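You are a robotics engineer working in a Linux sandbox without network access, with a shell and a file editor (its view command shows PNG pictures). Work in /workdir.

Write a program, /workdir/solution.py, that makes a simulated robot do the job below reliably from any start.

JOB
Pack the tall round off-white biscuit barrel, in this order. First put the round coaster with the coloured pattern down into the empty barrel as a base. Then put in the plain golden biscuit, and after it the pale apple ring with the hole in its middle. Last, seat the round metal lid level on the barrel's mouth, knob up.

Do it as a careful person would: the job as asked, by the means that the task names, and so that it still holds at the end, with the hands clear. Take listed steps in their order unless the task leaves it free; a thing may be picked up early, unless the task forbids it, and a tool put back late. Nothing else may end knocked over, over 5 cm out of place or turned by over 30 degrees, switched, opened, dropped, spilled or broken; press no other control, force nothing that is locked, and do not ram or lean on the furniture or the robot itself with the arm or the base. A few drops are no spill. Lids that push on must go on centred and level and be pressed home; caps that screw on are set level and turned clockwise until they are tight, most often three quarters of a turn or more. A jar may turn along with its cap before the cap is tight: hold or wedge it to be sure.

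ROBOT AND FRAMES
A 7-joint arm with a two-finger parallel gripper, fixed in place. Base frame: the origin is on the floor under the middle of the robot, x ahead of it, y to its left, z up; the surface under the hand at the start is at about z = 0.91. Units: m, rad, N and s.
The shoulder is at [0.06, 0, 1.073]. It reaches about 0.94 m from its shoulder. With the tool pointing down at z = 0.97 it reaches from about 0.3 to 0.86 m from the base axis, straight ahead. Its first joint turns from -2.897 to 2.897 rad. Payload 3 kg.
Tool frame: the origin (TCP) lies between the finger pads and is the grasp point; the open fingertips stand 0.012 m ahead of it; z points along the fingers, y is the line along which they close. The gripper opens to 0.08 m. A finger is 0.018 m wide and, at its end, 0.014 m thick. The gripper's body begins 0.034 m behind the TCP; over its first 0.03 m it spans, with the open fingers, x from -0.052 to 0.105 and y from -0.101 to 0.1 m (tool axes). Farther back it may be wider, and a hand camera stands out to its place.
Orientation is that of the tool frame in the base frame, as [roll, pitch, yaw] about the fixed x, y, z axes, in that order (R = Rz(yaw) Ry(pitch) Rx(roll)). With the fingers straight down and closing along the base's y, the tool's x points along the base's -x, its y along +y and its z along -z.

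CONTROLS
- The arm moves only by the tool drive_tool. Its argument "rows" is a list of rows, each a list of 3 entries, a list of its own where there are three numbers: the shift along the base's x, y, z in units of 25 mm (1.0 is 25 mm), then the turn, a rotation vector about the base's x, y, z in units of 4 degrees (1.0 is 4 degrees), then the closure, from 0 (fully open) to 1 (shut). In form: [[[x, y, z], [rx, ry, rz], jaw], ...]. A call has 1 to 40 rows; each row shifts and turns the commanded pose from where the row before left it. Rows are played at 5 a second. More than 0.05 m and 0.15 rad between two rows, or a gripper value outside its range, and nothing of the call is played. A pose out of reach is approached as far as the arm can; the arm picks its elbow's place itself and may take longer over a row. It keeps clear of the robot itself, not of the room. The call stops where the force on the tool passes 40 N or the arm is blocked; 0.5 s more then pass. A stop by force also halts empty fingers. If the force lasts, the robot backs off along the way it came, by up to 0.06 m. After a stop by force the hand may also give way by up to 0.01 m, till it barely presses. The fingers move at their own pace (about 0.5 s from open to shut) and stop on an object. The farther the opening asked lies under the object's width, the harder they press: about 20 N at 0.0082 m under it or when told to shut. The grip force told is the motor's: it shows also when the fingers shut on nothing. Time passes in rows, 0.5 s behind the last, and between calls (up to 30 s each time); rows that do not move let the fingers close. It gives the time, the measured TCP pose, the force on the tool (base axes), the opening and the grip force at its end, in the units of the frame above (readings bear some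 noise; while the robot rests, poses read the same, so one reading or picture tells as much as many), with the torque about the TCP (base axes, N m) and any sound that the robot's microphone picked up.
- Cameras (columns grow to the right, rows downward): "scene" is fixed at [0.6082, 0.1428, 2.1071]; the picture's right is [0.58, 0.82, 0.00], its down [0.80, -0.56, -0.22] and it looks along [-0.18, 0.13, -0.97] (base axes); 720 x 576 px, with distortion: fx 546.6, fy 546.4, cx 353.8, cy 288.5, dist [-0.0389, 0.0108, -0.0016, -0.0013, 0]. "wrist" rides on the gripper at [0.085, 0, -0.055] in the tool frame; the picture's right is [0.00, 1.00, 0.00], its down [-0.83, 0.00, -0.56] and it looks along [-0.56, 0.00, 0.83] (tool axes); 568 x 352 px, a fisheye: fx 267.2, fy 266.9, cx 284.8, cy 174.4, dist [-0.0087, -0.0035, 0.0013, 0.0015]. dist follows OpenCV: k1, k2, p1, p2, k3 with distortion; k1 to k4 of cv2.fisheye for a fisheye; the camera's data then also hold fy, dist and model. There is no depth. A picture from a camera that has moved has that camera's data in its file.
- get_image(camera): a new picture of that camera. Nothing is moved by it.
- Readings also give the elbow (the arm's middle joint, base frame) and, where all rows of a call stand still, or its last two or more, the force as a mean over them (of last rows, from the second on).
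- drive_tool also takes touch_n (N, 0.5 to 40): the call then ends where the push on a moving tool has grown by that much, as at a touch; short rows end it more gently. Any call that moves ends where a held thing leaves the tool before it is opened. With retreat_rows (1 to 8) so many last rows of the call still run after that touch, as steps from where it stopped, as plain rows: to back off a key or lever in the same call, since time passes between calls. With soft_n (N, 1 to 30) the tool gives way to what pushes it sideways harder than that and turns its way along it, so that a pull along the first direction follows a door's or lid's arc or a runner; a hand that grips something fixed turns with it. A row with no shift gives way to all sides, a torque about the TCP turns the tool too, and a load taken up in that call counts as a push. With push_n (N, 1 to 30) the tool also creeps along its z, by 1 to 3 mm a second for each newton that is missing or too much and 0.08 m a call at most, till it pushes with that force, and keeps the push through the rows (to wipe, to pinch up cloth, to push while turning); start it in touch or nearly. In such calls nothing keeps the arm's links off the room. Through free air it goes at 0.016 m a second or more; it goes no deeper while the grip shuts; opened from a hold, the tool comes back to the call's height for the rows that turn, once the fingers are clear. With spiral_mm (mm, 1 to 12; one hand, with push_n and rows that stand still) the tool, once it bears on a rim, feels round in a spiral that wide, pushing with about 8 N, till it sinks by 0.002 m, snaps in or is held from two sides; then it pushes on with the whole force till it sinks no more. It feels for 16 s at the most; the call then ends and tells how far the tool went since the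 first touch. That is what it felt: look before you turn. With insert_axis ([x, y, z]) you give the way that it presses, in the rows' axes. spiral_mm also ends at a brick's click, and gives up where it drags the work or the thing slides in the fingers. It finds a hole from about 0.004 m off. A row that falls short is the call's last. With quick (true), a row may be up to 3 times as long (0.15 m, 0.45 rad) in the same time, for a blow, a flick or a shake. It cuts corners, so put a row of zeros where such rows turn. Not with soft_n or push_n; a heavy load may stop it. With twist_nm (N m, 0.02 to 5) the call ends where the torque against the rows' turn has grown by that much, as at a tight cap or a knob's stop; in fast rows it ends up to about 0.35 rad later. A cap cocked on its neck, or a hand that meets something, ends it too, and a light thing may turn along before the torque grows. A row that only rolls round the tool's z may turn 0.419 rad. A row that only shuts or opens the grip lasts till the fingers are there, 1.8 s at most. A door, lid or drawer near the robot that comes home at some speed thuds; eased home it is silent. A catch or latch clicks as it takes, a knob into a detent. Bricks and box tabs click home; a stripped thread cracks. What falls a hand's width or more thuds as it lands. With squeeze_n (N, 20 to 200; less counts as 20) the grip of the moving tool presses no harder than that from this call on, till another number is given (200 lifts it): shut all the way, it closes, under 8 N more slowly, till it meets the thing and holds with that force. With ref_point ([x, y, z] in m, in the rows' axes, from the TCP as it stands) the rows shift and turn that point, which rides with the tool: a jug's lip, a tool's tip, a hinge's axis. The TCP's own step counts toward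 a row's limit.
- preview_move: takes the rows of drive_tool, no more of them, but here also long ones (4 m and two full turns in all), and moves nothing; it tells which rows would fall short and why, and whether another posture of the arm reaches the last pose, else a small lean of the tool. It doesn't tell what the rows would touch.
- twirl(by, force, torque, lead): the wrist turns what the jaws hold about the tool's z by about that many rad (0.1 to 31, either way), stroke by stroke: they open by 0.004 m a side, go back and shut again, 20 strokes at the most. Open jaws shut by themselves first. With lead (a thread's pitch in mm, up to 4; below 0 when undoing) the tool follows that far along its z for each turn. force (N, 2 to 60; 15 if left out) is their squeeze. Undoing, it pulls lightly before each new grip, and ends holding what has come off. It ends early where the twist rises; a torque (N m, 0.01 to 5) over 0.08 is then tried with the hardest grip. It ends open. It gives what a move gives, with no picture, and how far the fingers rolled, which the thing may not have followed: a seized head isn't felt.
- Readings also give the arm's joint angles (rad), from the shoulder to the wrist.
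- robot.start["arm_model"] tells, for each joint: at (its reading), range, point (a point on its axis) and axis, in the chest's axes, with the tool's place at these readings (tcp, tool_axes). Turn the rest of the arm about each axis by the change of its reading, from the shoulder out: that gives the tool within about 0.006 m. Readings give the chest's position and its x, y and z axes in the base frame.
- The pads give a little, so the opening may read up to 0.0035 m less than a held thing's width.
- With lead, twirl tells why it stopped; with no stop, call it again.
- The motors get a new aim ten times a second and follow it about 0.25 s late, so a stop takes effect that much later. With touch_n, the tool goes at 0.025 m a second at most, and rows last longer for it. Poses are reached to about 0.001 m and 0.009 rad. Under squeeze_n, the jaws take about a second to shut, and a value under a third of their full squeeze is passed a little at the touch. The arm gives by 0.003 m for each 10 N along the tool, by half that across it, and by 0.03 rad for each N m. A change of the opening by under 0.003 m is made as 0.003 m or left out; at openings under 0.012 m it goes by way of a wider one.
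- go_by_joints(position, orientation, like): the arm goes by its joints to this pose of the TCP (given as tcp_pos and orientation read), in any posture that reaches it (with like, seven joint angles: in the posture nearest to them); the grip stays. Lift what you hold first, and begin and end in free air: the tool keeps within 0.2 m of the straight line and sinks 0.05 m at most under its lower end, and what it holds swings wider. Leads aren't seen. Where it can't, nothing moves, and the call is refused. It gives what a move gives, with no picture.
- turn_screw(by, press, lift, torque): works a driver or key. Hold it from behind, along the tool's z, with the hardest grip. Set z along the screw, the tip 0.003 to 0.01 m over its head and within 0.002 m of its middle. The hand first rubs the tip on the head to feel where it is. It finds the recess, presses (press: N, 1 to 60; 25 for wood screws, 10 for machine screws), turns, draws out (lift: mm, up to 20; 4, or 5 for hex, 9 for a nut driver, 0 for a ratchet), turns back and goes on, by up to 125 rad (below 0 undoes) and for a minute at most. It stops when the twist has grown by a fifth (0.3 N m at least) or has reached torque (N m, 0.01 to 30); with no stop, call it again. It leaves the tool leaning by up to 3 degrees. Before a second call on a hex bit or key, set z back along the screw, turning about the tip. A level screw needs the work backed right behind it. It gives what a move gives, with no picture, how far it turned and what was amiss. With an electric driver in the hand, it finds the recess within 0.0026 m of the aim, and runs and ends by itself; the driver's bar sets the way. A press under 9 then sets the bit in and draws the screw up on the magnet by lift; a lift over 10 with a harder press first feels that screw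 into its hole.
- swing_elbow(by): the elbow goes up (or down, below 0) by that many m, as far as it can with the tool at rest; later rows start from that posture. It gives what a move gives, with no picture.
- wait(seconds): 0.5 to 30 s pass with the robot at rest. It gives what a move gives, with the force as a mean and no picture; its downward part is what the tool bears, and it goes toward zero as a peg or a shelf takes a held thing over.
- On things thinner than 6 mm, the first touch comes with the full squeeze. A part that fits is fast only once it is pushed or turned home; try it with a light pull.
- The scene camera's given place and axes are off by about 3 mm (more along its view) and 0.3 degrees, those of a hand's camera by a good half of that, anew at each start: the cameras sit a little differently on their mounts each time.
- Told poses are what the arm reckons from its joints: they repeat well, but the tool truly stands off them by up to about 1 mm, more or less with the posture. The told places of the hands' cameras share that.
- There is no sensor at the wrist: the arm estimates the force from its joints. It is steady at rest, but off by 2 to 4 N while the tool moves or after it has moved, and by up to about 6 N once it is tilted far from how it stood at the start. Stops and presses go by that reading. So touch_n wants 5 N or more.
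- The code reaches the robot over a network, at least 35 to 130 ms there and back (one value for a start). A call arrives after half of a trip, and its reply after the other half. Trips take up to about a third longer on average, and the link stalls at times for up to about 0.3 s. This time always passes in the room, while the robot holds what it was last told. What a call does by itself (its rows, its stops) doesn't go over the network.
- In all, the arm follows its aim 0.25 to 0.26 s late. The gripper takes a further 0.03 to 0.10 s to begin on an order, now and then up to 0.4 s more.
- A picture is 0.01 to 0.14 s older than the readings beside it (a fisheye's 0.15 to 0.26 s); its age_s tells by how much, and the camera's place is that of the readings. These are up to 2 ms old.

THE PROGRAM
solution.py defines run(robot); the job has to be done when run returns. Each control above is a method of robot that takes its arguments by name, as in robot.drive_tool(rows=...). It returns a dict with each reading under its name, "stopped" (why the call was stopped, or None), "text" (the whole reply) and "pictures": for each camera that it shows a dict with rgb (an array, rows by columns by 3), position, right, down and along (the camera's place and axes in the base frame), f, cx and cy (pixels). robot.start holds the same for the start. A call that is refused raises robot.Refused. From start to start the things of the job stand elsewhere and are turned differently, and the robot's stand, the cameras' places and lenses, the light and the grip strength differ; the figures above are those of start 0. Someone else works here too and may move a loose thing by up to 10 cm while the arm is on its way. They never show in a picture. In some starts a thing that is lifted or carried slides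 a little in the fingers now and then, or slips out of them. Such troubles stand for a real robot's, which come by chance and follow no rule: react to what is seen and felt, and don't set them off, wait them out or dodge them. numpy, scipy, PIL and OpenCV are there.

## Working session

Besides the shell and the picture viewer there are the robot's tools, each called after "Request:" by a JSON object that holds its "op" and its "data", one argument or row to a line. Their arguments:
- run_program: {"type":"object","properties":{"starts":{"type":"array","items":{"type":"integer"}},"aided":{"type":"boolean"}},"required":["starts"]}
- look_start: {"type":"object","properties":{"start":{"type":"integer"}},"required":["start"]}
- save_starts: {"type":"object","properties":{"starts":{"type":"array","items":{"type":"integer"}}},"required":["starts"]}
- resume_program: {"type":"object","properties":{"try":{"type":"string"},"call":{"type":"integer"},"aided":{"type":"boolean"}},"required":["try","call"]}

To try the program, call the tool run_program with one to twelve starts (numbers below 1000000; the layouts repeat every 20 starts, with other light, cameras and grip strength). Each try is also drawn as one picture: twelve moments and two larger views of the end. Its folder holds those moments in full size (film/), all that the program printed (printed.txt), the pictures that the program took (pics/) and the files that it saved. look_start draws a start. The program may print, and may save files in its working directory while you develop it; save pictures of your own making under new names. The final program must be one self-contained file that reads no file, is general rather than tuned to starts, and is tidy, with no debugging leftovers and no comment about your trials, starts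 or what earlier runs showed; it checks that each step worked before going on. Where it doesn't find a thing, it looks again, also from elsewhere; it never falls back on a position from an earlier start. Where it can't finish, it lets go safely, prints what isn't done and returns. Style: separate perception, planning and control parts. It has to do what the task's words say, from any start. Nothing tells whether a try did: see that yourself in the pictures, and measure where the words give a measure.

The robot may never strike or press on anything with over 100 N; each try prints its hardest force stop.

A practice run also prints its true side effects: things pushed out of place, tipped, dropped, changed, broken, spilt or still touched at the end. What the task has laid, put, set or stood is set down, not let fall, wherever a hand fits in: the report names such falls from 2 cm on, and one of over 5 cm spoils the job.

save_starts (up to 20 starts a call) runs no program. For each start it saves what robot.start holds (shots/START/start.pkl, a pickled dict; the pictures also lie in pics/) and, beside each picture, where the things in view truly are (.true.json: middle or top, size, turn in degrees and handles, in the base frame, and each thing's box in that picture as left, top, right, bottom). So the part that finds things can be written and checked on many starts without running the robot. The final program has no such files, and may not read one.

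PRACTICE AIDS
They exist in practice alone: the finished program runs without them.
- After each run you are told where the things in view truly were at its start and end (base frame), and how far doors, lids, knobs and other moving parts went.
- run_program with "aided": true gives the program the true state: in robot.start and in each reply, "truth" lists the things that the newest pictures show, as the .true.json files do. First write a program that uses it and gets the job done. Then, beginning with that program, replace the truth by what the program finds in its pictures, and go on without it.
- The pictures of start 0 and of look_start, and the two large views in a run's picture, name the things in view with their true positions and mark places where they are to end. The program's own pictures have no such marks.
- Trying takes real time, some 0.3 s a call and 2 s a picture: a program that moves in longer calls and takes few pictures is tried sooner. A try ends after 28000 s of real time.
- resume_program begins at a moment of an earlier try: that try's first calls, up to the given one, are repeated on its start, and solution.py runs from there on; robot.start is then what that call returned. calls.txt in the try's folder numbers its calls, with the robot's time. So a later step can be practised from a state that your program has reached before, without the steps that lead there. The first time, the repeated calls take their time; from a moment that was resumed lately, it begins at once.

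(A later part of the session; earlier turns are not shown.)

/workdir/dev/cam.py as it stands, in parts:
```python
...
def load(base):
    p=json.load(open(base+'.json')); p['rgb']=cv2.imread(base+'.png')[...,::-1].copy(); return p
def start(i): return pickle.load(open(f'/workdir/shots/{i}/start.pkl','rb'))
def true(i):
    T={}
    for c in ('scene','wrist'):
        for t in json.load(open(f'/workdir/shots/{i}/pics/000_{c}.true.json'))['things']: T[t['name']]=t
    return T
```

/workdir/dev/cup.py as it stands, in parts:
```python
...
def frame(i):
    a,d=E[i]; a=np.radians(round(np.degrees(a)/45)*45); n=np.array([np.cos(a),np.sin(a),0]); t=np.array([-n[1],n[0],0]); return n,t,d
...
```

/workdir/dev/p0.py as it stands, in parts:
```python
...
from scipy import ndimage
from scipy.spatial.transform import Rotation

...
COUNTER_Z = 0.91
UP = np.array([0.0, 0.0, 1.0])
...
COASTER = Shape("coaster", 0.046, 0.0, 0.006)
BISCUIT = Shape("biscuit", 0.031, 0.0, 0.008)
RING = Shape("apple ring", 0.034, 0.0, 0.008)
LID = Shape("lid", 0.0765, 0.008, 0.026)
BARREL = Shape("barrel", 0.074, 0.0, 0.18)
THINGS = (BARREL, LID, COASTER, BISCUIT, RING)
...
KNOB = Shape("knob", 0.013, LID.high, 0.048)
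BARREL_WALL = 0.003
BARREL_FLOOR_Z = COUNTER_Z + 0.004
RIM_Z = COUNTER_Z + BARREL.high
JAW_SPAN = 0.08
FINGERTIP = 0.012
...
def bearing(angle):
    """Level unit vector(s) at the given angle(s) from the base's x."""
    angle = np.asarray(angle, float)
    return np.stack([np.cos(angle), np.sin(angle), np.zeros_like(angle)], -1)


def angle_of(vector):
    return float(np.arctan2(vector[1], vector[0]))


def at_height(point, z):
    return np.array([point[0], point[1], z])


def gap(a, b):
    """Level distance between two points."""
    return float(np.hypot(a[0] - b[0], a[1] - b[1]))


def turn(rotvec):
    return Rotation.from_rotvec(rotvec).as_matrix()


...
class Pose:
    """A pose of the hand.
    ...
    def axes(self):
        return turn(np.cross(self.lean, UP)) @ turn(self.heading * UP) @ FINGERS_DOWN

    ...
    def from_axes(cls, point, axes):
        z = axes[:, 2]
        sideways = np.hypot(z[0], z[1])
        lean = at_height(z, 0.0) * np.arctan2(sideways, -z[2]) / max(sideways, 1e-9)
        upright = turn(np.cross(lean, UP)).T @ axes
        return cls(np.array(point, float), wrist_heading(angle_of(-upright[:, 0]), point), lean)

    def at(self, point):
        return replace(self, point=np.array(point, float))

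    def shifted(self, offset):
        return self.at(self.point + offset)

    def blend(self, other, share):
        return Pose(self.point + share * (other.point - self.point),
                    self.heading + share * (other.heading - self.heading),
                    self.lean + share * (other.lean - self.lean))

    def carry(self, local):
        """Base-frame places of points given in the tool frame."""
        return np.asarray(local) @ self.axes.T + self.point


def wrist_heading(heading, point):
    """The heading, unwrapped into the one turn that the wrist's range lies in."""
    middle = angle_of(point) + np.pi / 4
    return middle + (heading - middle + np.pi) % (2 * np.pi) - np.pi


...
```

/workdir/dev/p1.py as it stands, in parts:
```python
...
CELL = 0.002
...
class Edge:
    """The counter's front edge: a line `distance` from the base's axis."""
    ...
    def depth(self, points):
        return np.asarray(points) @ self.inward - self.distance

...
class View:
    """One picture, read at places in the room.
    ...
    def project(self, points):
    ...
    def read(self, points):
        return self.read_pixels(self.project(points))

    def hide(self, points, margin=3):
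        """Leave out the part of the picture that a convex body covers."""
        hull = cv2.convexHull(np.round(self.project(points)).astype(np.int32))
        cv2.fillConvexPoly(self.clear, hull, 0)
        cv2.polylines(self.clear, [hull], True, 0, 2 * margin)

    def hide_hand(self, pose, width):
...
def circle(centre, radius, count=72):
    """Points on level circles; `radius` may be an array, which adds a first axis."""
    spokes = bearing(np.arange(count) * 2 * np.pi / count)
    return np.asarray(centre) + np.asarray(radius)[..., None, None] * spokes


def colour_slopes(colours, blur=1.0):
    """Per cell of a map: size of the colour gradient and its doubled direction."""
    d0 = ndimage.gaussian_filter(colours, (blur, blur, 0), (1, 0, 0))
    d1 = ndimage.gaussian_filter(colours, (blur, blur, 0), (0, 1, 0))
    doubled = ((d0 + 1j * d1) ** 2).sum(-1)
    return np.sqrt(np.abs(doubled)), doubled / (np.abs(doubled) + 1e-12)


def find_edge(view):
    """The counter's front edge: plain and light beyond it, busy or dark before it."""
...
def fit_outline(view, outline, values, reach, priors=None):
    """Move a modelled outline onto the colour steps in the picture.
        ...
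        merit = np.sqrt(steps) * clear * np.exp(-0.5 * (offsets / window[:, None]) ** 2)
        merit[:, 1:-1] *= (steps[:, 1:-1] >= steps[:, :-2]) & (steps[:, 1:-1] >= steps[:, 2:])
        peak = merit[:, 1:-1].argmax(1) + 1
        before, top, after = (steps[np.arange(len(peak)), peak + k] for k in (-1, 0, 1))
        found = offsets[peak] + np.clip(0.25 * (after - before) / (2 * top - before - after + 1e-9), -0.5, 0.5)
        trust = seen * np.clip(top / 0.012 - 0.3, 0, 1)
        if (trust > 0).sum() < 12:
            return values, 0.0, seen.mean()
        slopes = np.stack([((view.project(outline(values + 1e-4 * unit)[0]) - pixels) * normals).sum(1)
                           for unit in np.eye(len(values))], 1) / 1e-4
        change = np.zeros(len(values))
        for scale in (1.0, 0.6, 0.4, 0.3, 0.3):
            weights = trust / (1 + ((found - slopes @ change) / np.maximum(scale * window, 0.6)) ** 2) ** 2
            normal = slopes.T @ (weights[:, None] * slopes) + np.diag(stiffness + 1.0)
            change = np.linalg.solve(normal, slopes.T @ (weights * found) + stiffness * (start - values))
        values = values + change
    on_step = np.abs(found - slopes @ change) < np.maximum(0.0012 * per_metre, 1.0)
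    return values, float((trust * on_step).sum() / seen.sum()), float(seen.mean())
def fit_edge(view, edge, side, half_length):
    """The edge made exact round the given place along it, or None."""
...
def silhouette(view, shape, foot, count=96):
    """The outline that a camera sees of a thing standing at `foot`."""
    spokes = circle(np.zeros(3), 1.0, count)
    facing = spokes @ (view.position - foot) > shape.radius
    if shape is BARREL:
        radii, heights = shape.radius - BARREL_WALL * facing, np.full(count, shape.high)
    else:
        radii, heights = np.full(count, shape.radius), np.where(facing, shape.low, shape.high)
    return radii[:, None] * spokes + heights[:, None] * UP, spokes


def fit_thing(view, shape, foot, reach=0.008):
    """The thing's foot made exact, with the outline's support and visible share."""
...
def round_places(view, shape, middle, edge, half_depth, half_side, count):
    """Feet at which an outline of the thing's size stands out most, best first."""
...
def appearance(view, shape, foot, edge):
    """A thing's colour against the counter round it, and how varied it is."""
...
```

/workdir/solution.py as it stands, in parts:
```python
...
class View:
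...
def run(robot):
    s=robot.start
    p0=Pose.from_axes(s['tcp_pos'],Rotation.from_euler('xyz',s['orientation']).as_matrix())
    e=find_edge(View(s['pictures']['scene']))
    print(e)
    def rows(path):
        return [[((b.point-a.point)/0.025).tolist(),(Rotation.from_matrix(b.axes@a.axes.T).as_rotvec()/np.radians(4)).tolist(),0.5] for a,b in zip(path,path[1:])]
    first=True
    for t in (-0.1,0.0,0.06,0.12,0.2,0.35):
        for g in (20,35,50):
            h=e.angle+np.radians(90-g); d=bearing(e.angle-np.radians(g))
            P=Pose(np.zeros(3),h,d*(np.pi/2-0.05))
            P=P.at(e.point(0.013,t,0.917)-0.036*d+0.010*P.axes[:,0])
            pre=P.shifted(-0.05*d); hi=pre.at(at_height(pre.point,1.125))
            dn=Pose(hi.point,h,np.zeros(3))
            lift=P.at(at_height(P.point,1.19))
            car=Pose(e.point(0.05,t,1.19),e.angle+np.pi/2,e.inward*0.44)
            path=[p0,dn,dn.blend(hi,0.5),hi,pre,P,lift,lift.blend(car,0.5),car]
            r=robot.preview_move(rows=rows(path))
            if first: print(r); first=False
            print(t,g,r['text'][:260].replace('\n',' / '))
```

```bash
cd /workdir/dev; python3 - <<'E'
s=open('p1.py').read()
s=s.replace('''    facing = spokes @ (view.position - foot) > shape.radius
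    if shape is BARREL:
        radii, heights = shape.radius - BARREL_WALL * facing, np.full(count, shape.high)
    else:
        radii, heights = np.full(count, shape.radius), np.where(facing, shape.low, shape.high)
    return radii[:, None] * spokes + heights[:, None] * UP, spokes
''','''    facing = spokes @ (view.position - foot) > shape.radius
    radii, heights = np.full(count, shape.radius), np.full(count, shape.high)
    if shape is BARREL:
        radii[facing] -= BARREL_WALL
    elif shape is not LID:  # the lid's side mirrors the counter, so its top edge counts
        heights[facing] = shape.low
    return radii[:, None] * spokes + heights[:, None] * UP, spokes
''')
s=s.rstrip()+'''


def looks_like(shape, colour, variety, core):
    light, red, yellow = colour
    if shape is BARREL:
        return light < -0.5 and red < 0.15
    if shape is LID:
        return -1.3 < light < -0.12 and 0.0 < red < 0.25 and yellow < 0.38
    if shape is BISCUIT:
        return red > 0.15 and yellow > 0.4 and variety < 0.2
    if shape is RING:
        return abs(light) < 0.35 and red < 0.12 and 0.11 < yellow < 0.4 and variety < 0.15
    return variety > 0.12 and core > 0.3


def confirm_thing(view, shape, foot, reach=0.008):
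    """The exact foot of a thing that is expected at `foot`, or None."""
    foot, support, seen, _ = fit_thing(view, shape, foot, reach)
    return foot if support > 0.55 and seen > 0.4 else None


def find_thing(view, shape, edge, near=None):
    """The thing's foot, round the given place or anywhere on the counter, or None."""
    if near is None:
        places = round_places(view, shape, edge.point(0.17, 0.0), edge, 0.2, 0.75, 12)
    else:
        places = round_places(view, shape, near, edge, 0.13, 0.13, 5)
    best, best_support = None, 0.42
    for place in places:
        foot, support, seen, _ = fit_thing(view, shape, place)
        if support <= best_support or seen < 0.6:
            continue
        if (shape is BARREL and near is not None and support > 0.6
                or looks_like(shape, *appearance(view, shape, foot, edge))):
            best, best_support = foot, support
    return best


def fit_lid(view, top, normal):
    """Middle and normal of the lid's top face wherever it is in space, or None."""
    spokes = circle(np.zeros(3), 1.0, 120)

    def tilt(values):
        return turn([values[3] / LID.radius, values[4] / LID.radius, 0.0])

    def outline(values):
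        across = spokes @ tilt(values).T
        return values[:3] + LID.radius * across, across

    values = [*top, *(LID.radius * np.cross(UP, normal)[:2])]
    for reach in (0.012, 0.004):
        values, support, seen = fit_outline(view, outline, values, reach, priors=[0.01] * 5)
    return (values[:3], tilt(values) @ UP) if support > 0.5 and seen > 0.4 else None


def body_points(shape, foot):
    return np.vstack([circle(foot + z * UP, shape.radius, 24) for z in (0.0, shape.high)])


def find_clutter(view, edge, middle, places):
    """Spots round `middle` at which something other than the job's things may stand."""
    known = view.clear.copy()
    for shape, foot in places.items():
        view.hide(body_points(shape, foot), margin=5)
    slope, _ = colour_slopes(view.colours, 1.2)
    sharp = (slope > 0.018) & (ndimage.minimum_filter(view.clear, 5) > 0)
    view.clear = known
    labels, count = ndimage.label(sharp, np.ones((3, 3)))
    sharp &= np.bincount(labels.ravel())[labels] >= 30
    span = np.arange(-0.25, 0.25, CELL)
    spots = edge.point(edge.depth(middle) + span[:, None], edge.side(middle) + span, COUNTER_Z + 0.03)
    pixels = view.project(spots).astype(np.float32)
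    marked = cv2.remap(sharp.astype(np.uint8), pixels, None, cv2.INTER_NEAREST) > 0
    return spots[marked & (edge.depth(spots) > 0.03)][:, :2]


def shows_inside(view, shape, barrel):
    """Whether the thing is to be seen on the barrel's floor."""
    floor = circle(at_height(barrel, BARREL_FLOOR_Z + 0.01), np.sqrt(np.linspace(0.02, 1, 25)) * 0.066)
    colours, clear = view.read(floor)
    return True


'''
open('p1.py','w').write(s)
s=open('p0.py').read()
s=s.replace('from scipy.spatial.transform import Rotation','from scipy.spatial import cKDTree\nfrom scipy.spatial.transform import Rotation')
s=s.replace('''def turn(rotvec):''','''def unit(vector):
    return vector / np.linalg.norm(vector)


def turn(rotvec):''')
s=s.replace('''    def blend(self''','''    def raised(self, z):
        return self.at(at_height(self.point, z))

    def blend(self''')
s=s.replace('''        return np.asarray(local) @ self.axes.T + self.point
''','''        return np.asarray(local) @ self.axes.T + self.point

    def local(self, points):
        return (np.asarray(points) - self.point) @ self.axes
''')
open('p0.py','w').write(s.rstrip()+'\n\n\n')
s=open('p1.py').read().replace('values + 1e-4 * unit)','values + 1e-4 * nudge)').replace('for unit in np.eye','for nudge in np.eye')
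open('p1.py','w').write(s)
E
cat > p2.py <<'E'
# =============================================================================
# Planning
# =============================================================================

CLEAR_Z = RIM_Z + 0.015
TRAVEL_Z = RIM_Z + 0.035
CLUTTER_Z = COUNTER_Z + 0.12
MARGIN = 0.025

# A wall cupboard overhangs the counter: depth and height from which it and
# its handles are in the wrist's way.
OVERHEAD = ((0.25, 1.40), (0.215, 1.455))

SHOULDER = np.array([0.06, 0.0, 1.073])
ARM_REACH = 0.68
WRIST_BACK, WRIST_OFFSET, WRIST_RADIUS = 0.207, 0.088, 0.05
WRIST_TOP = circle([0.0, 0.0, -0.287], 0.047, 12)
BODY_BACK = 0.034

PERCH_DEPTH = 0.013     # the coaster's middle behind the edge, for the pinch
PINCH_TILT = 0.05
CARRY_LEAN, DROP_LEAN = 0.44, 0.26


def lattice(*spans):
    lines = [np.linspace(low, high, int((high - low) / 0.02) + 2) for low, high in spans]
    return np.stack(np.meshgrid(*lines), -1).reshape(-1, 3)


HAND_BODY = np.vstack([lattice((-0.035, 0.035), (-0.101, 0.101), (-0.145, -BODY_BACK)),
                       lattice((-0.052, 0.105), (-0.04, 0.04), (-0.11, -BODY_BACK))])


def wrist_joint(pose):
    """Place and axis of the joint that pitches the hand."""
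    along = pose.axes[:, 2]
    behind = pose.point - WRIST_BACK * along
    axis = unit(np.cross(at_height(behind - SHOULDER, 0.0), along))
    return behind - WRIST_OFFSET * np.cross(along, axis), axis


def overreach(pose):
    return float(np.linalg.norm(wrist_joint(pose)[0] - SHOULDER)) - ARM_REACH


def arm_balls(pose):
    """Middles and radii of balls that cover the hand's body and the wrist."""
    joint, axis = wrist_joint(pose)
    wrist = np.vstack([pose.carry([[0, 0, -back] for back in (0.15, 0.18, 0.21)]),
                       joint + np.outer([0.0, 0.04, 0.08], axis)])
    return (np.vstack([pose.carry(HAND_BODY), wrist]),
            np.r_[np.zeros(len(HAND_BODY)), np.full(len(wrist), WRIST_RADIUS)])


def outside(a, b):
    """Signed distance to the corner region in which both a and b are negative."""
    return np.hypot(np.maximum(a, 0), np.maximum(b, 0)) + np.minimum(np.maximum(a, b), 0)


def shortfall(clearances, margin=MARGIN):
    """Cost of a clearance: 0 beyond the margin, 1 at a touch."""
    return max(0.0, 1 - float(np.min(clearances)) / margin) ** 2


class Room:
    """What has been seen of the counter and the things on it."""

    def __init__(self, edge):
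        self.edge = edge
        self.places = {}
        self.clutter = np.zeros((0, 2))

    @property
    def clutter(self):
        return self._clutter

    @clutter.setter
    def clutter(self, spots):
        self._clutter = cKDTree(spots)

    def headroom(self, pose):
        top = pose.carry(WRIST_TOP)
        return min(outside(depth - self.edge.depth(top), z - top[:, 2]).min() for depth, z in OVERHEAD)

    def ducked(self, pose):
        """The pose, leaning just enough to keep the wrist clear of the cupboard."""
        for extra in np.arange(0.0, 0.7, 0.02):
            leaning = replace(pose, lean=pose.lean + extra * self.edge.inward)
            if self.headroom(leaning) > 0:
                break
        return leaning

    def crowding(self, points, radii, besides, margin=MARGIN):
        """Cost of balls coming near the clutter or any thing but `besides`."""
        height = points[:, 2]
        distances = np.minimum(self.clutter.query(points[:, :2])[0], 1.0)
        cost = 0.5 * shortfall(outside(distances, height - CLUTTER_Z) - radii, margin)
        for shape, foot in self.places.items():
            if shape is not besides:
                off = np.linalg.norm(points[:, :2] - foot[:2], axis=1)
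                for part in (shape, KNOB) if shape is LID else (shape,):
                    clearances = outside(off - part.radius, height - foot[2] - part.high) - radii
                    cost += (2 if shape is BARREL else 0.5) * shortfall(clearances, margin)
        return cost

    def cost(self, pose, opening, shape):
        """How awkward the pose is for working on the given thing."""
        points, radii = arm_balls(pose)
        fingers = pose.carry([[0, sign * (opening / 2 + 0.007), 0.003] for sign in (-1, 1)])
        return (self.crowding(points, radii, shape)
                + self.crowding(fingers, 0.011, shape, 0.008)
                + shortfall(outside(-self.edge.depth(points), points[:, 2] - COUNTER_Z) - radii, 0.015)
                + 2 * shortfall(self.headroom(pose), 0.01)
                + 2 * shortfall(-overreach(pose) + 0.02, 0.02)
                + 0.05 * (pose.heading - angle_of(pose.point)) ** 2
                + 3 * pose.lean @ pose.lean)


def upright_poses(point, lean):
    """Poses at the point for all headings, each leaning along its own heading."""
    headings = angle_of(point) + np.radians(np.arange(-100, 181, 10))
    return [Pose(point, heading, lean * bearing(heading)) for heading in headings]


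def tips_on(point, lean):
    """The tool's place at which the fingertips rest on the given point."""
    return point + (FINGERTIP * np.cos(lean) + 0.009 * abs(np.sin(lean))) * UP


def lean_of(pose):
    return float(pose.lean @ bearing(pose.heading))


def plan_look(room, place, slant=0.0):
    """A pose from which the hand camera overlooks the place."""
    heading = room.edge.angle + slant
    point = at_height(place, TRAVEL_Z) - 0.015 * bearing(heading)
    point -= max(room.edge.depth(point) - 0.15, 0.0) * room.edge.inward
    pose = Pose(point, wrist_heading(heading, point), np.zeros(3))
    return within_reach(pose)


def within_reach(pose):
    while overreach(pose) > 0:
        pose = pose.shifted(-0.01 * unit(at_height(pose.point - SHOULDER, 0.0)))
    return pose


def plan_survey(room):
    """Poses before the counter from which the hand camera sees all of it."""
    edge = room.edge
    for side in (0.0, -0.35, 0.3):
        point = edge.point(-0.06, side, RIM_Z + 0.15)
        yield within_reach(Pose(point, wrist_heading(edge.angle, point), np.zeros(3)))


def plan_grip(room, shape):
    """The pose at which the open fingers stand on the counter round a flat thing."""
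    poses = [pose for lean in np.arange(-0.1, 0.31, 0.05)
             for pose in upright_poses(tips_on(room.places[shape], lean), lean)]
    return min(poses, key=lambda pose: room.cost(pose, JAW_SPAN, shape))


def plan_pinch(room, coaster, slant):
    """The pose that takes the overhanging coaster by its faces, fingers level."""
    along = bearing(room.edge.angle - slant)
    heading = wrist_heading(room.edge.angle + np.pi / 2 - slant, coaster)
    pose = Pose(coaster + 0.007 * UP, heading, (np.pi / 2 - PINCH_TILT) * along)
    return pose.shifted(-0.036 * along + 0.010 * pose.axes[:, 0])


def pinch_slant(room, coaster):
    """The fingers come from the left, the more so the nearer the robot's body is."""
    return float(np.interp(room.edge.side(coaster), [0.04, 0.14], np.radians([50, 35])))


def plan_drag(room, opening):
    """The pose that presses on the coaster, and the way from there to the edge."""
    edge, coaster = room.edge, room.places[COASTER]

    def perch_cost(perch):
        track = np.linspace(coaster, perch, 12) + 0.003 * UP
        flat = sum(shortfall(np.linalg.norm(track - foot, axis=1) - COASTER.radius - shape.radius, 0.015)
                   for shape, foot in room.places.items() if shape is not COASTER)
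        hand = arm_balls(plan_pinch(room, perch, pinch_slant(room, perch)))
        return (flat + room.crowding(track + 0.01 * UP, COASTER.radius, COASTER, 0.015)
                + room.crowding(*hand, COASTER) + gap(perch, coaster) + 3 * max(0.12 - edge.side(perch), 0))

    perches = edge.point(PERCH_DEPTH, edge.side(coaster) + np.arange(-0.1, 0.21, 0.01))
    way = min(perches, key=perch_cost) - coaster
    spot = coaster + 0.016 * edge.inward + COASTER.high * UP
    poses = [pose for lean in (0.0, 0.1, 0.2) for pose in upright_poses(tips_on(spot, lean), lean)]
    return min(poses, key=lambda pose: sum(room.cost(pose.shifted(share * way), opening, COASTER)
                                           for share in (0.0, 0.5, 1.0))), way


def plan_drop(room, shape, lean):
    """The pose over the barrel's mouth, and the deepest one inside it.

    The coaster hangs edge down with a lean, so that it falls over onto its back.
    The other things are let go level, at the lean that they were gripped with.
    """
    edge, barrel = room.edge, room.places[BARREL]
    if shape is COASTER:
        heading = wrist_heading(edge.angle + np.pi / 2, barrel)
        middle = barrel - 0.010 * edge.left
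        over = Pose(at_height(middle, RIM_Z + 0.098), heading, CARRY_LEAN * edge.inward)
        inside = Pose(middle + 0.008 * edge.inward, heading, DROP_LEAN * edge.inward)
        rise = (BARREL.radius + 0.008) * np.tan(DROP_LEAN)
    else:
        heading = wrist_heading(edge.angle, barrel)
        over = inside = Pose(at_height(barrel, TRAVEL_Z), heading, lean * edge.inward)
        rise = BARREL.radius * np.tan(abs(lean))
    return room.ducked(over), inside.raised(RIM_Z - BODY_BACK + 0.004 + rise)


def plan_view_inside(room):
    """The pose from which the hand camera sees the barrel's whole floor."""
    point = at_height(room.places[BARREL], TRAVEL_Z) + 0.04 * room.edge.left
    return room.ducked(Pose(point, wrist_heading(room.edge.angle + np.pi / 2, point), np.zeros(3)))


def plan_lid(room):
    """The pose at the lid's knob and the pose over the barrel, with one lean for both."""
    knob = room.places[LID] + LID.high * UP
    over = at_height(room.places[BARREL], RIM_Z + LID.high + 0.022)
    plans = []
    for lean in np.arange(0.0, 0.46, 0.05):
        pair = [min(upright_poses(tips_on(point, lean), lean), key=lambda pose: room.cost(pose, JAW_SPAN, LID))
                for point in (knob, over)]
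        plans.append((sum(room.cost(pose, JAW_SPAN, LID) for pose in pair), pair))
    return min(plans, key=lambda plan: plan[0])[1]


E
cat > p3.py <<'E'
# =============================================================================
# Control
# =============================================================================

ROW_SHIFT, ROW_TURN, MOST_ROWS = 0.025, np.radians(4), 40
FAST, SLOW, CREEP = 0.035, 0.008, 0.002     # metres per row


class Setback(Exception):
    """A step did not go as planned; it may be tried again."""


class Arm:
    """The arm and gripper, and the thing that they hold."""

    def __init__(self, robot):
        self.robot = robot
        self.jaw = 0.0
        self.load = None
        self._note(robot.start)

    def _note(self, reply):
        self.pose = Pose.from_axes(reply["tcp_pos"], Rotation.from_euler("xyz", reply["orientation"]).as_matrix())
        self.width = reply["width"]
        return reply["stopped"]

    def _drive(self, rows, **options):
        for first in range(0, len(rows), MOST_ROWS):
            try:
                stopped = self._note(self.robot.drive_tool(rows=rows[first:first + MOST_ROWS], **options))
            except self.robot.Refused as refusal:
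                raise Setback(f"a move was refused ({refusal})") from refusal
            if stopped:
                return stopped
        return None

    def _rows(self, goal, pace):
        swing = abs(goal.heading - self.pose.heading) + np.linalg.norm(goal.lean - self.pose.lean)
        count = int(max(np.linalg.norm(goal.point - self.pose.point) / pace, swing / 0.12)) + 1
        path = [self.pose.blend(goal, k / count) for k in range(count + 1)]
        return [[((b.point - a.point) / ROW_SHIFT).tolist(),
                 (Rotation.from_matrix(b.axes @ a.axes.T).as_rotvec() / ROW_TURN).tolist(), self.jaw]
                for a, b in zip(path, path[1:])]

    def move(self, goal, pace=FAST, **options):
        stopped = self._drive(self._rows(goal, pace), **options)
        self.check_load()
        if stopped:
            raise Setback(f"the arm {stopped}")

    def feel(self, goal, force, pace=CREEP):
        """Go towards the goal until the hand meets something; tell whether it did."""
        stopped = self._drive(self._rows(goal, pace), touch_n=force)
        self.check_load()
        return stopped is not None

    def open(self, opening=JAW_SPAN):
        self.load = None
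        self.jaw = float(np.clip(1 - opening / JAW_SPAN, 0.0, 1.0))
        self._drive([[[0, 0, 0], [0, 0, 0], self.jaw]] * 3)

    def grip(self, shape, foot, width, squeeze):
        """Close on the thing and check that the jaws stop at about the given width."""
        self.jaw = 1.0
        self._drive([[[0, 0, 0], [0, 0, 0], self.jaw]] * 5, squeeze_n=squeeze)
        if not max(width - 0.008, 0.002) < self.width < width + 0.005:
            raise Setback(f"the jaws closed to {1000 * self.width:.0f} mm on the {shape.name}")
        self.load = Load(shape, self.pose, self.width, self.pose.local(body_points(shape, foot)))

    def check_load(self):
        if self.load and self.width < 0.5 * self.load.width:
            name = self.load.shape.name
            self.open()
            raise Setback(f"the {name} slipped out of the fingers")

    def look(self, camera="wrist"):
        view = View(self.robot.get_image(camera=camera)["pictures"][camera])
        if camera == "wrist":
            view.hide_hand(self.pose, self.width)
            if self.load and self.load.shape is not LID:
                view.hide(self.pose.carry(self.load.points))
        return view


@dataclass(frozen=True)
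class Load:
    """A held thing: the pose and opening at the grip, and its body in the tool frame."""
    shape: Shape
    taken_at: Pose
    width: float
    points: np.ndarray


E
cat > p4.py <<'E'
# =============================================================================
# The job
# =============================================================================

ATTEMPTS = 6
GENTLE, FIRM = 20, 200      # the jaws' squeeze
PRESS_OPENING, PINCH_OPENING = 0.016, 0.04


class Missing(Setback):
    """A thing is nowhere to be seen on the counter."""


class Job:
    def __init__(self, robot):
        self.arm = Arm(robot)
        self.room = None
        self.lifted = set()
        self.released = set()

    # ---- getting about -------------------------------------------------------

    def travel(self, goal):
        """Go over everything on the counter to the goal, or to above it."""
        arm, room = self.arm, self.room
        level = max(goal.point[2], TRAVEL_Z)
        if arm.load:
            hanging = arm.load.points @ goal.axes[2]
            level = max(level, RIM_Z + 0.018 - hanging.min())
        if arm.pose.point[2] < CLEAR_Z - 0.005:
            arm.move(arm.pose.raised(CLEAR_Z))
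        if arm.pose.point[2] < level - 0.005:
            arm.move(room.ducked(arm.pose.raised(level)))
        arm.move(room.ducked(goal.raised(level)))

    def descend(self, goal):
        """Come down on the goal from above, stopping at any touch."""
        self.travel(goal)
        if not self.arm.load:
            self.arm.move(goal.raised(max(CLEAR_Z, goal.point[2])))
        self.arm.move(goal, SLOW, touch_n=8)

    # ---- keeping track of things ---------------------------------------------

    def take_stock(self):
        """Find the counter's edge and, roughly, whatever shows of the things."""
        view = View(self.arm.robot.start["pictures"]["scene"])
        edge = find_edge(view) or find_edge(self.arm.look("scene")) or find_edge(self.arm.look())
        if edge is None:
            pose = self.arm.pose
            self.arm.move(replace(pose, point=turn(0.4 * UP) @ pose.point, heading=pose.heading + 0.4))
            raise Setback("the counter's edge is not in sight")
        self.room = Room(edge)
        for shape in THINGS:
            foot = find_thing(view, shape, edge)
            if foot is not None:
                self.room.places[shape] = foot

    def overlook(self, shape, place, slant):
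        """Look down on the place; note the thing and its surroundings if it is there."""
        room = self.room
        self.travel(plan_look(room, place, slant))
        view = self.arm.look()
        foot = find_thing(view, shape, room.edge, place)
        if foot is None:
            return None
        room.places[shape] = foot
        for other, last in room.places.items():
            if other is not shape and confirm_thing(view, other, last, 0.015) is None:
                moved = find_thing(view, other, room.edge, last)
                room.places[other] = last if moved is None else moved
        room.clutter = find_clutter(view, room.edge, foot, room.places)
        return view

    def hints(self, shape):
        """Places at which the thing may be: where it was, then wherever it shows."""
        if shape in self.room.places:
            yield self.room.places.pop(shape)
        for pose in plan_survey(self.room):
            self.travel(pose)
            for camera in ("wrist", "scene"):
                foot = find_thing(self.arm.look(camera), shape, self.room.edge)
                if foot is not None:
                    yield foot

    def locate(self, shape, slants=(0.0, 1.0, -1.0)):
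        for place in self.hints(shape):
            for slant in slants:
                view = self.overlook(shape, place, slant)
                if view:
                    return view
        raise Missing(f"the {shape.name} is not to be seen on the counter")

    def recheck(self, shape, tolerance):
        """Look from where the hand is; return how far the thing is from its noted place."""
        expected = self.room.places[shape]
        view = self.arm.look()
        foot = confirm_thing(view, shape, expected)
        if foot is None or gap(foot, expected) > tolerance:
            raise Setback(f"the {shape.name} is no longer where it was")
        self.room.places[shape] = foot
        return foot - expected

    def centre_over_barrel(self, plan):
        """Go to the pose that `plan` gives for the barrel's place, until that place holds."""
        places = self.room.places
        for _ in range(5):
            if BARREL not in places:
                self.locate(BARREL)
            self.travel(plan())
            view, expected = self.arm.look(), places.pop(BARREL)
            foot = confirm_thing(view, BARREL, expected, 0.012)
            if foot is None:
                foot = find_thing(view, BARREL, self.room.edge, expected)
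            if foot is not None:
                places[BARREL] = foot
                if gap(foot, expected) < 0.004:
                    return view
        raise Setback("the barrel's place is unclear")

    # ---- taking and leaving --------------------------------------------------

    def touch_down(self, shape, pose, height, opening):
        """Set the fingertips down at the pose, which goes with the thing's place."""
        arm = self.arm
        self.travel(pose)
        if abs(arm.width - opening) > 0.003:
            arm.open(opening)
        hover = (height + 0.018) * UP
        self.descend(pose.shifted(hover))
        pose = pose.shifted(self.recheck(shape, 0.01))
        arm.move(pose.shifted(hover - 0.01 * UP), SLOW)
        touched = arm.feel(pose.shifted(-0.008 * UP), 5)
        if not touched or abs(arm.pose.point[2] - pose.point[2]) > 0.0045:
            raise Setback(f"the fingers did not come to rest as expected at the {shape.name}")

    def take_from_above(self, shape, pose, height, width, squeeze):
        arm = self.arm
        self.touch_down(shape, pose, height, JAW_SPAN)
        arm.move(arm.pose.shifted(0.0015 * UP))
        self.recheck(shape, 0.004)
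        try:
            arm.grip(shape, self.room.places[shape], width, squeeze)
        except Setback:
            arm.open()
            raise

    def lift(self):
        arm = self.arm
        self.lifted.add(arm.load.shape)
        arm.move(arm.pose.shifted(0.03 * UP), SLOW)

    def put_back(self):
        """Set the held thing down where it was taken from."""
        arm = self.arm
        pose = arm.load.taken_at
        self.travel(pose.shifted(0.1 * UP))
        arm.feel(pose.shifted(-0.002 * UP), 7, SLOW)
        self.let_go()

    def let_go(self):
        """Open, draw the fingers back along themselves and stand the hand up."""
        arm = self.arm
        sideways = np.linalg.norm(arm.pose.lean) > 1.0
        arm.open(PINCH_OPENING if sideways else JAW_SPAN)
        if sideways:
            arm.move(arm.pose.shifted(-0.05 * unit(arm.pose.lean)), SLOW)
            arm.move(arm.pose.raised(TRAVEL_Z))
            arm.move(replace(arm.pose, lean=np.zeros(3)))

    # ---- the coaster ---------------------------------------------------------

    def perch_coaster(self):
        """Draw the coaster to the counter's edge until it overhangs."""
        arm, room = self.arm, self.room
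        for _ in range(4):
            view = self.locate(COASTER, (1.3, 0.0, -1.0))
            coaster = room.places[COASTER]
            if room.edge.depth(view.position) > 0.01:
                room.edge = fit_edge(view, room.edge, room.edge.side(coaster), 0.2) or room.edge
            if room.edge.depth(coaster) < PERCH_DEPTH + 0.003:
                return
            pose, way = plan_drag(room, PRESS_OPENING)
            self.touch_down(COASTER, pose, 0.0, PRESS_OPENING)
            self.recheck(COASTER, 0.004)
            way += (PERCH_DEPTH - room.edge.depth(room.places[COASTER] + way)) * room.edge.inward
            arm.move(arm.pose.shifted(way), SLOW, push_n=6)
            room.places[COASTER] = room.places[COASTER] + way
            arm.move(arm.pose.shifted(0.02 * UP), SLOW)
        raise Setback("the coaster does not follow the fingers to the edge")

    def fetch_coaster(self):
        arm, room = self.arm, self.room
        self.perch_coaster()
        coaster = room.places[COASTER]
        pinch = plan_pinch(room, coaster, pinch_slant(room, coaster))
        before = pinch.shifted(-0.05 * unit(pinch.lean))
        self.travel(replace(before, lean=np.zeros(3)))
        arm.open(PINCH_OPENING)
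        try:
            arm.move(before.raised(TRAVEL_Z))
            arm.move(before.shifted(0.06 * UP))
            self.recheck(COASTER, 0.012)
            arm.move(before, SLOW, touch_n=10)
            arm.move(pinch, SLOW, touch_n=8)
            arm.grip(COASTER, coaster, COASTER.high, FIRM)
            self.lift()
            arm.move(arm.pose.raised(RIM_Z + 0.098))
        except Setback:
            if not arm.load:
                self.let_go()
            raise
        over, _ = plan_drop(room, COASTER, 0.0)
        arm.move(over.at(room.edge.point(0.08, room.edge.side(coaster), over.point[2])))

    # ---- the steps -----------------------------------------------------------

    def fetch_flat(self, shape):
        self.locate(shape)
        self.take_from_above(shape, plan_grip(self.room, shape), shape.high, 2 * shape.radius, GENTLE)
        self.lift()

    def drop_in(self, shape):
        arm, room = self.arm, self.room
        lean = lean_of(arm.load.taken_at)
        self.centre_over_barrel(lambda: plan_drop(room, shape, lean)[0])
        over, inside = plan_drop(room, shape, lean)
        arm.move(over, SLOW)
        arm.feel(inside, 6, SLOW)
        if arm.pose.point[2] > inside.point[2] + 0.008:
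            raise Setback(f"the {shape.name} met something at the barrel's mouth")
        self.recheck(BARREL, 0.01)
        arm.open(arm.width + (0.025 if shape is COASTER else 0.008))
        self.released.add(shape)
        room.places.pop(shape, None)
        arm.move(inside.raised(CLEAR_Z), SLOW)

    def is_inside(self, shape):
        view = self.centre_over_barrel(lambda: plan_view_inside(self.room))
        return shows_inside(view, shape, self.room.places[BARREL])

    def pack(self, shape):
        if BARREL not in self.room.places:
            self.locate(BARREL)
        if not self.arm.load:
            self.fetch_coaster() if shape is COASTER else self.fetch_flat(shape)
        self.drop_in(shape)
        if not self.is_inside(shape):
            raise Setback(f"the {shape.name} does not show inside the barrel")

    def close_barrel(self):
        arm, room = self.arm, self.room
        if arm.load:
            self.put_back()
        self.locate(LID)
        _, over = plan_lid(room)
        self.centre_over_barrel(lambda: over.at(at_height(room.places[BARREL], over.point[2])))
        self.locate(LID)
        grip, _ = plan_lid(room)
        self.take_from_above(LID, grip, KNOB.high - KNOB.low, 2 * KNOB.radius, FIRM)
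        view = arm.look()
        top = confirm_thing(view, LID, room.places[LID]) + LID.high * UP
        first = fit_lid(view, top, UP)
        note("lid ref", top, first)
        taken = arm.pose
        self.lift()
        barrel = room.places[BARREL]
        self.travel(over.at(at_height(barrel, over.point[2])))
        shift = arm.pose.axes @ taken.axes.T
        second = fit_lid(arm.look(), arm.pose.carry(taken.local(first[0])), shift @ first[1])
        note("lid slid", arm.pose.local(second[0]) - taken.local(first[0]), second[1] - shift @ first[1])
        seat = arm.pose.shifted(at_height(barrel, RIM_Z - LID.low + LID.high) - arm.pose.carry(taken.local(top)))
        arm.move(seat.shifted(0.018 * UP), SLOW)
        arm.feel(seat.shifted(-0.008 * UP), 6)
        note("seat", arm.pose.point - seat.point)
        arm.feel(arm.pose.shifted(-0.012 * UP), 15)
        note("seat", arm.pose.point - seat.point, fit_lid(arm.look(), arm.pose.carry(taken.local(top)), UP))
        arm.open()
        arm.move(arm.pose.shifted(-0.04 * arm.pose.axes[:, 2]), SLOW)
        note("end", fit_lid(arm.look(), at_height(barrel, RIM_Z - LID.low + LID.high), UP))

    def stand_clear(self):
        if self.arm.load:
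            self.put_back()
        edge = self.room.edge
        self.travel(self.arm.pose.raised(TRAVEL_Z + 0.04))
        self.travel(within_reach(self.arm.pose.at(edge.point(-0.06, edge.side(self.arm.pose.point), TRAVEL_Z + 0.06))))


def persevere(step, *arguments):
    """Try the step until it works; tell whether it did."""
    for _ in range(ATTEMPTS):
        try:
            step(*arguments)
            return True
        except Setback as setback:
            print(f"Setback: {setback}.")
    return False


def run(robot):
    job = Job(robot)
    steps = [("find the counter", job.take_stock),
             ("put the coaster into the barrel", job.pack, COASTER),
             ("put in the biscuit", job.pack, BISCUIT),
             ("put in the apple ring", job.pack, RING),
             ("seat the lid", job.close_barrel)]
    while steps and persevere(*steps[0][1:]):
        steps.pop(0)
    if job.room:
        persevere(job.stand_clear)
    if steps:
        print("Not done: " + "; ".join(step[0] for step in steps) + ".")
    else:
        print("The barrel is packed and closed.")
E
cat > dbg.py <<'E'


# ---- development only ----
import pickle, inspect
np.set_printoptions(precision=4, suppress=True, linewidth=200)
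_LOG = []; _META = []
def note(*a):
    _LOG.append('      NOTE ' + ' '.join(str(x) for x in a))
def _who():
    return '>'.join(f.function for f in inspect.stack(0)[2:9][::-1] if f.function not in ('run', '_run', 'persevere', '_drive', 'call', '<module>', 'main'))
class Spy:
    def __init__(s, r):
        s.r = r; s.start = r.start; s.Refused = r.Refused; s.n = 0; s.last = r.start
    def __getattr__(s, name):
        def call(**kw):
            s.n += 1
            rep = getattr(s.r, name)(**kw)
            if name == 'get_image':
                T = {t['name']: t for t in rep.get('truth', [])}
                _META.append(dict(n=s.n, cam=kw['camera'], who=_who(), pos=s.last['tcp_pos'], ori=s.last['orientation'], width=s.last['width'], truth=T))
                _LOG.append(f"{s.n:3d} PIC {kw['camera']} {_who()} " + ' '.join(f"{k.split()[-1]}{t['centre']}" + (f"tilt{t['tilt']}" if t.get('tilt') else '') for k, t in T.items()))
            else:
                s.last = rep
                heard = [l for l in rep['text'].split('\n') if l.startswith('heard')]
                opts = {k: v for k, v in kw.items() if k != 'rows'}
                _LOG.append(f"{s.n:3d} [{rep['time_s']:.0f}] {_who()} {opts or ''} p={rep['tcp_pos']} F={rep['force']} w={rep['width']} {(rep['stopped'] or '')[:90]} {heard or ''}")
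            return rep
        return call
_run = run
_print = print
def print(*a):
    _LOG.append('      PRINT ' + ' '.join(str(x) for x in a)); _print(*a)
def _wrap(fn):
    def g(*a, **k):
        r = fn(*a, **k)
        if fn.__name__ in ('find_thing', 'confirm_thing'): note(fn.__name__, a[1].name, r)
        else: note(fn.__name__, r)
        return r
    return g
for _f in ('find_thing', 'confirm_thing', 'fit_edge', 'plan_grip', 'plan_drag', 'plan_lid', 'shows_inside'):
    globals()[_f] = _wrap(globals()[_f])
def run(robot):
    try:
        _run(Spy(robot))
    finally:
        open('log.txt', 'w').write('\n'.join(_LOG) + '\n'); pickle.dump(_META, open('meta.pkl', 'wb'))
E
cat > build.sh <<'E'
#!/bin/bash
cd /workdir/dev
if [ "$1" = final ]; then cat p0.py p1.py p2.py p3.py p4.py > ../solution.py; else cat p0.py p1.py p2.py p3.py p4.py dbg.py > ../solution.py; fi
python3 -m py_compile ../solution.py && rm -rf ../__pycache__
E
chmod +x build.sh; ./build.sh
cat > t4.py <<'E'
import sys,time
exec(''.join(open(f'p{k}.py').read() for k in range(5)))
from cam import start,true
import pickle
np.set_printoptions(precision=3,suppress=True,linewidth=200)
N={BARREL:'biscuit barrel',LID:'biscuit barrel lid',COASTER:'coaster',BISCUIT:'biscuit',RING:'apple ring'}
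E=pickle.load(open('edges.pkl','rb'))
def f(room,p,sh,op=0.08): return 'h%4.0f l%.2f c%.2f'%(np.degrees(p.heading-room.edge.angle),lean_of(p),room.cost(p,op,sh))
for i in range(20):
    T=true(i); room=Room(Edge(*E[i])); t0=time.time()
    for s in THINGS: room.places[s]=at_height(T[N[s]]['centre'],COUNTER_Z)
    p,way=plan_drag(room,0.016); o=[f(room,p,COASTER,0.016),'dt %.2f'%room.edge.side(way)]; del room.places[COASTER]
    for s in (BISCUIT,RING):
        o.append(f(room,plan_grip(room,s),s)); del room.places[s]
    o+=[f(room,p,LID) for p in plan_lid(room)]
    print(i,' | '.join(o),'%.1fs'%(time.time()-t0))
E
python3 t4.py
```

```text
0 h  18 l0.00 c0.00 | dt -0.00 | h  25 l0.00 c0.00 | h -28 l0.00 c0.00 | h -37 l0.00 c0.00 | h   0 l0.00 c0.00 0.8s
1 h  18 l0.00 c0.00 | dt 0.00 | h  34 l0.00 c0.00 | h -29 l0.00 c0.00 | h -37 l0.05 c0.01 | h   1 l0.05 c0.01 0.8s
2 h  16 l0.00 c0.00 | dt -0.00 | h  26 l0.00 c0.00 | h  38 l0.05 c0.06 | h -35 l0.00 c0.00 | h  -6 l0.00 c0.00 0.8s
3 h -34 l0.00 c0.04 | dt -0.00 | h  28 l0.00 c0.00 | h -37 l-0.05 c0.02 | h -32 l0.00 c0.00 | h   1 l0.00 c0.00 0.8s
4 h  14 l0.00 c0.00 | dt -0.00 | h  24 l0.00 c0.00 | h 102 l0.30 c0.61 | h -43 l0.00 c0.00 | h  -8 l0.00 c0.00 0.8s
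5 h  16 l0.00 c0.00 | dt -0.00 | h  25 l0.00 c0.00 | h -17 l0.00 c0.00 | h -33 l0.00 c0.00 | h  -0 l0.00 c0.00 0.8s
6 h  12 l0.00 c0.00 | dt -0.00 | h  21 l0.00 c0.00 | h  19 l0.05 c0.04 | h -37 l0.05 c0.01 | h  -6 l0.05 c0.01 0.8s
7 h  10 l0.00 c0.00 | dt 0.01 | h  19 l0.00 c0.00 | h -20 l0.00 c0.01 | h -39 l0.40 c0.58 | h -14 l0.40 c0.48 0.8s
8 h   6 l0.00 c0.00 | dt 0.04 | h  17 l0.00 c0.00 | h -11 l0.00 c0.00 | h -30 l0.15 c0.07 | h   5 l0.15 c0.07 0.8s
9 h -19 l0.00 c0.06 | dt -0.00 | h  35 l0.00 c0.00 | h  52 l0.10 c0.08 | h -27 l0.10 c0.03 | h   6 l0.10 c0.03 0.8s
10 h  -2 l0.00 c0.00 | dt 0.04 | h  29 l0.00 c0.00 | h -14 l0.00 c0.00 | h -28 l0.15 c0.07 | h   2 l0.15 c0.07 0.8s
11 h -47 l0.00 c0.05 | dt -0.00 | h  25 l0.00 c0.00 | h -21 l0.00 c0.00 | h -38 l0.10 c0.03 | h  -3 l0.10 c0.03 0.8s
12 h  52 l0.00 c0.01 | dt -0.00 | h  31 l0.00 c0.00 | h -60 l-0.10 c0.13 | h -25 l0.00 c0.00 | h   5 l0.00 c0.00 0.8s
13 h  20 l0.00 c0.00 | dt -0.00 | h  33 l0.00 c0.00 | h  59 l0.15 c0.47 | h -23 l0.00 c0.00 | h   4 l0.00 c0.00 0.9s
14 h  18 l0.00 c0.00 | dt -0.00 | h   3 l0.00 c0.00 | h -20 l0.00 c0.00 | h -39 l0.20 c0.12 | h  -2 l0.20 c0.12 0.9s
15 h  20 l0.00 c0.00 | dt -0.00 | h  30 l0.00 c0.00 | h  36 l0.05 c0.14 | h -27 l0.00 c0.00 | h   2 l0.00 c0.00 0.9s
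16 h  19 l0.00 c0.00 | dt -0.00 | h  26 l0.00 c0.00 | h  22 l0.00 c0.02 | h -30 l0.00 c0.00 | h  -1 l0.00 c0.00 0.8s
17 h -61 l0.00 c0.10 | dt -0.00 | h  27 l0.05 c0.01 | h -13 l0.00 c0.02 | h -23 l0.00 c0.00 | h   6 l0.00 c0.00 0.9s
18 h -27 l0.00 c0.04 | dt -0.00 | h  31 l0.00 c0.00 | h  73 l0.25 c0.29 | h -29 l0.00 c0.00 | h   7 l0.00 c0.00 0.9s
19 h -56 l0.00 c0.07 | dt -0.00 | h  22 l0.00 c0.00 | h -33 l-0.05 c0.01 | h -34 l0.00 c0.00 | h  -3 l0.00 c0.00 0.9s
```

Request:
{"op": "run_program", "data": {
  "starts": [1],
  "aided": true
}}

```text
start 1: the program ran to its end; ended at 232 s after 133 calls; force stops 0; side effects: none; picture: runs/012_start1/film.png
truly, at the start (base frame, m): coaster middle [0.601, 0.208, 0.913], turned 140.0 degrees; biscuit barrel middle [0.686, 0.016, 1.0], turned 7.0 degrees; biscuit middle [0.519, 0.358, 0.914], turned 14.0 degrees; apple ring middle [0.526, -0.29, 0.914], turned -136.0 degrees; biscuit barrel lid middle [0.618, -0.466, 0.934], turned -41.0 degrees
truly, at the end (base frame, m): biscuit barrel middle [0.685, 0.016, 1.0], turned 7.0 degrees; biscuit barrel lid middle [0.685, 0.017, 1.106], turned -9.0 degrees
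truly, parts that move: top alcove drawer slides from 0 (shut) to 400 (open) mm: 0 at the start, 0 to 0 on the way, 0 at the end; kettle lid turns from 0 (shut) to 82 (open) degrees: -0 at the start, -0 to -0 on the way, -0 at the end; kettle switch turns from 0 (shut) to 14 (open) degrees: 0 at the start, 0 to 0 on the way, 0 at the end; corner cupboard door turns from 0 (shut) to 82 (open) degrees: 0 at the start, 0 to 0 on the way, 0 at the end; toaster lever slides from 0 (shut) to 70 (open) mm: -0 at the start, -0 to -0 on the way, -0 at the end; middle alcove drawer slides from 0 (shut) to 400 (open) mm: 0 at the start, 0 to 0 on the way, 0 at the end
Setback: the coaster is no longer where it was.
The barrel is packed and closed.
```

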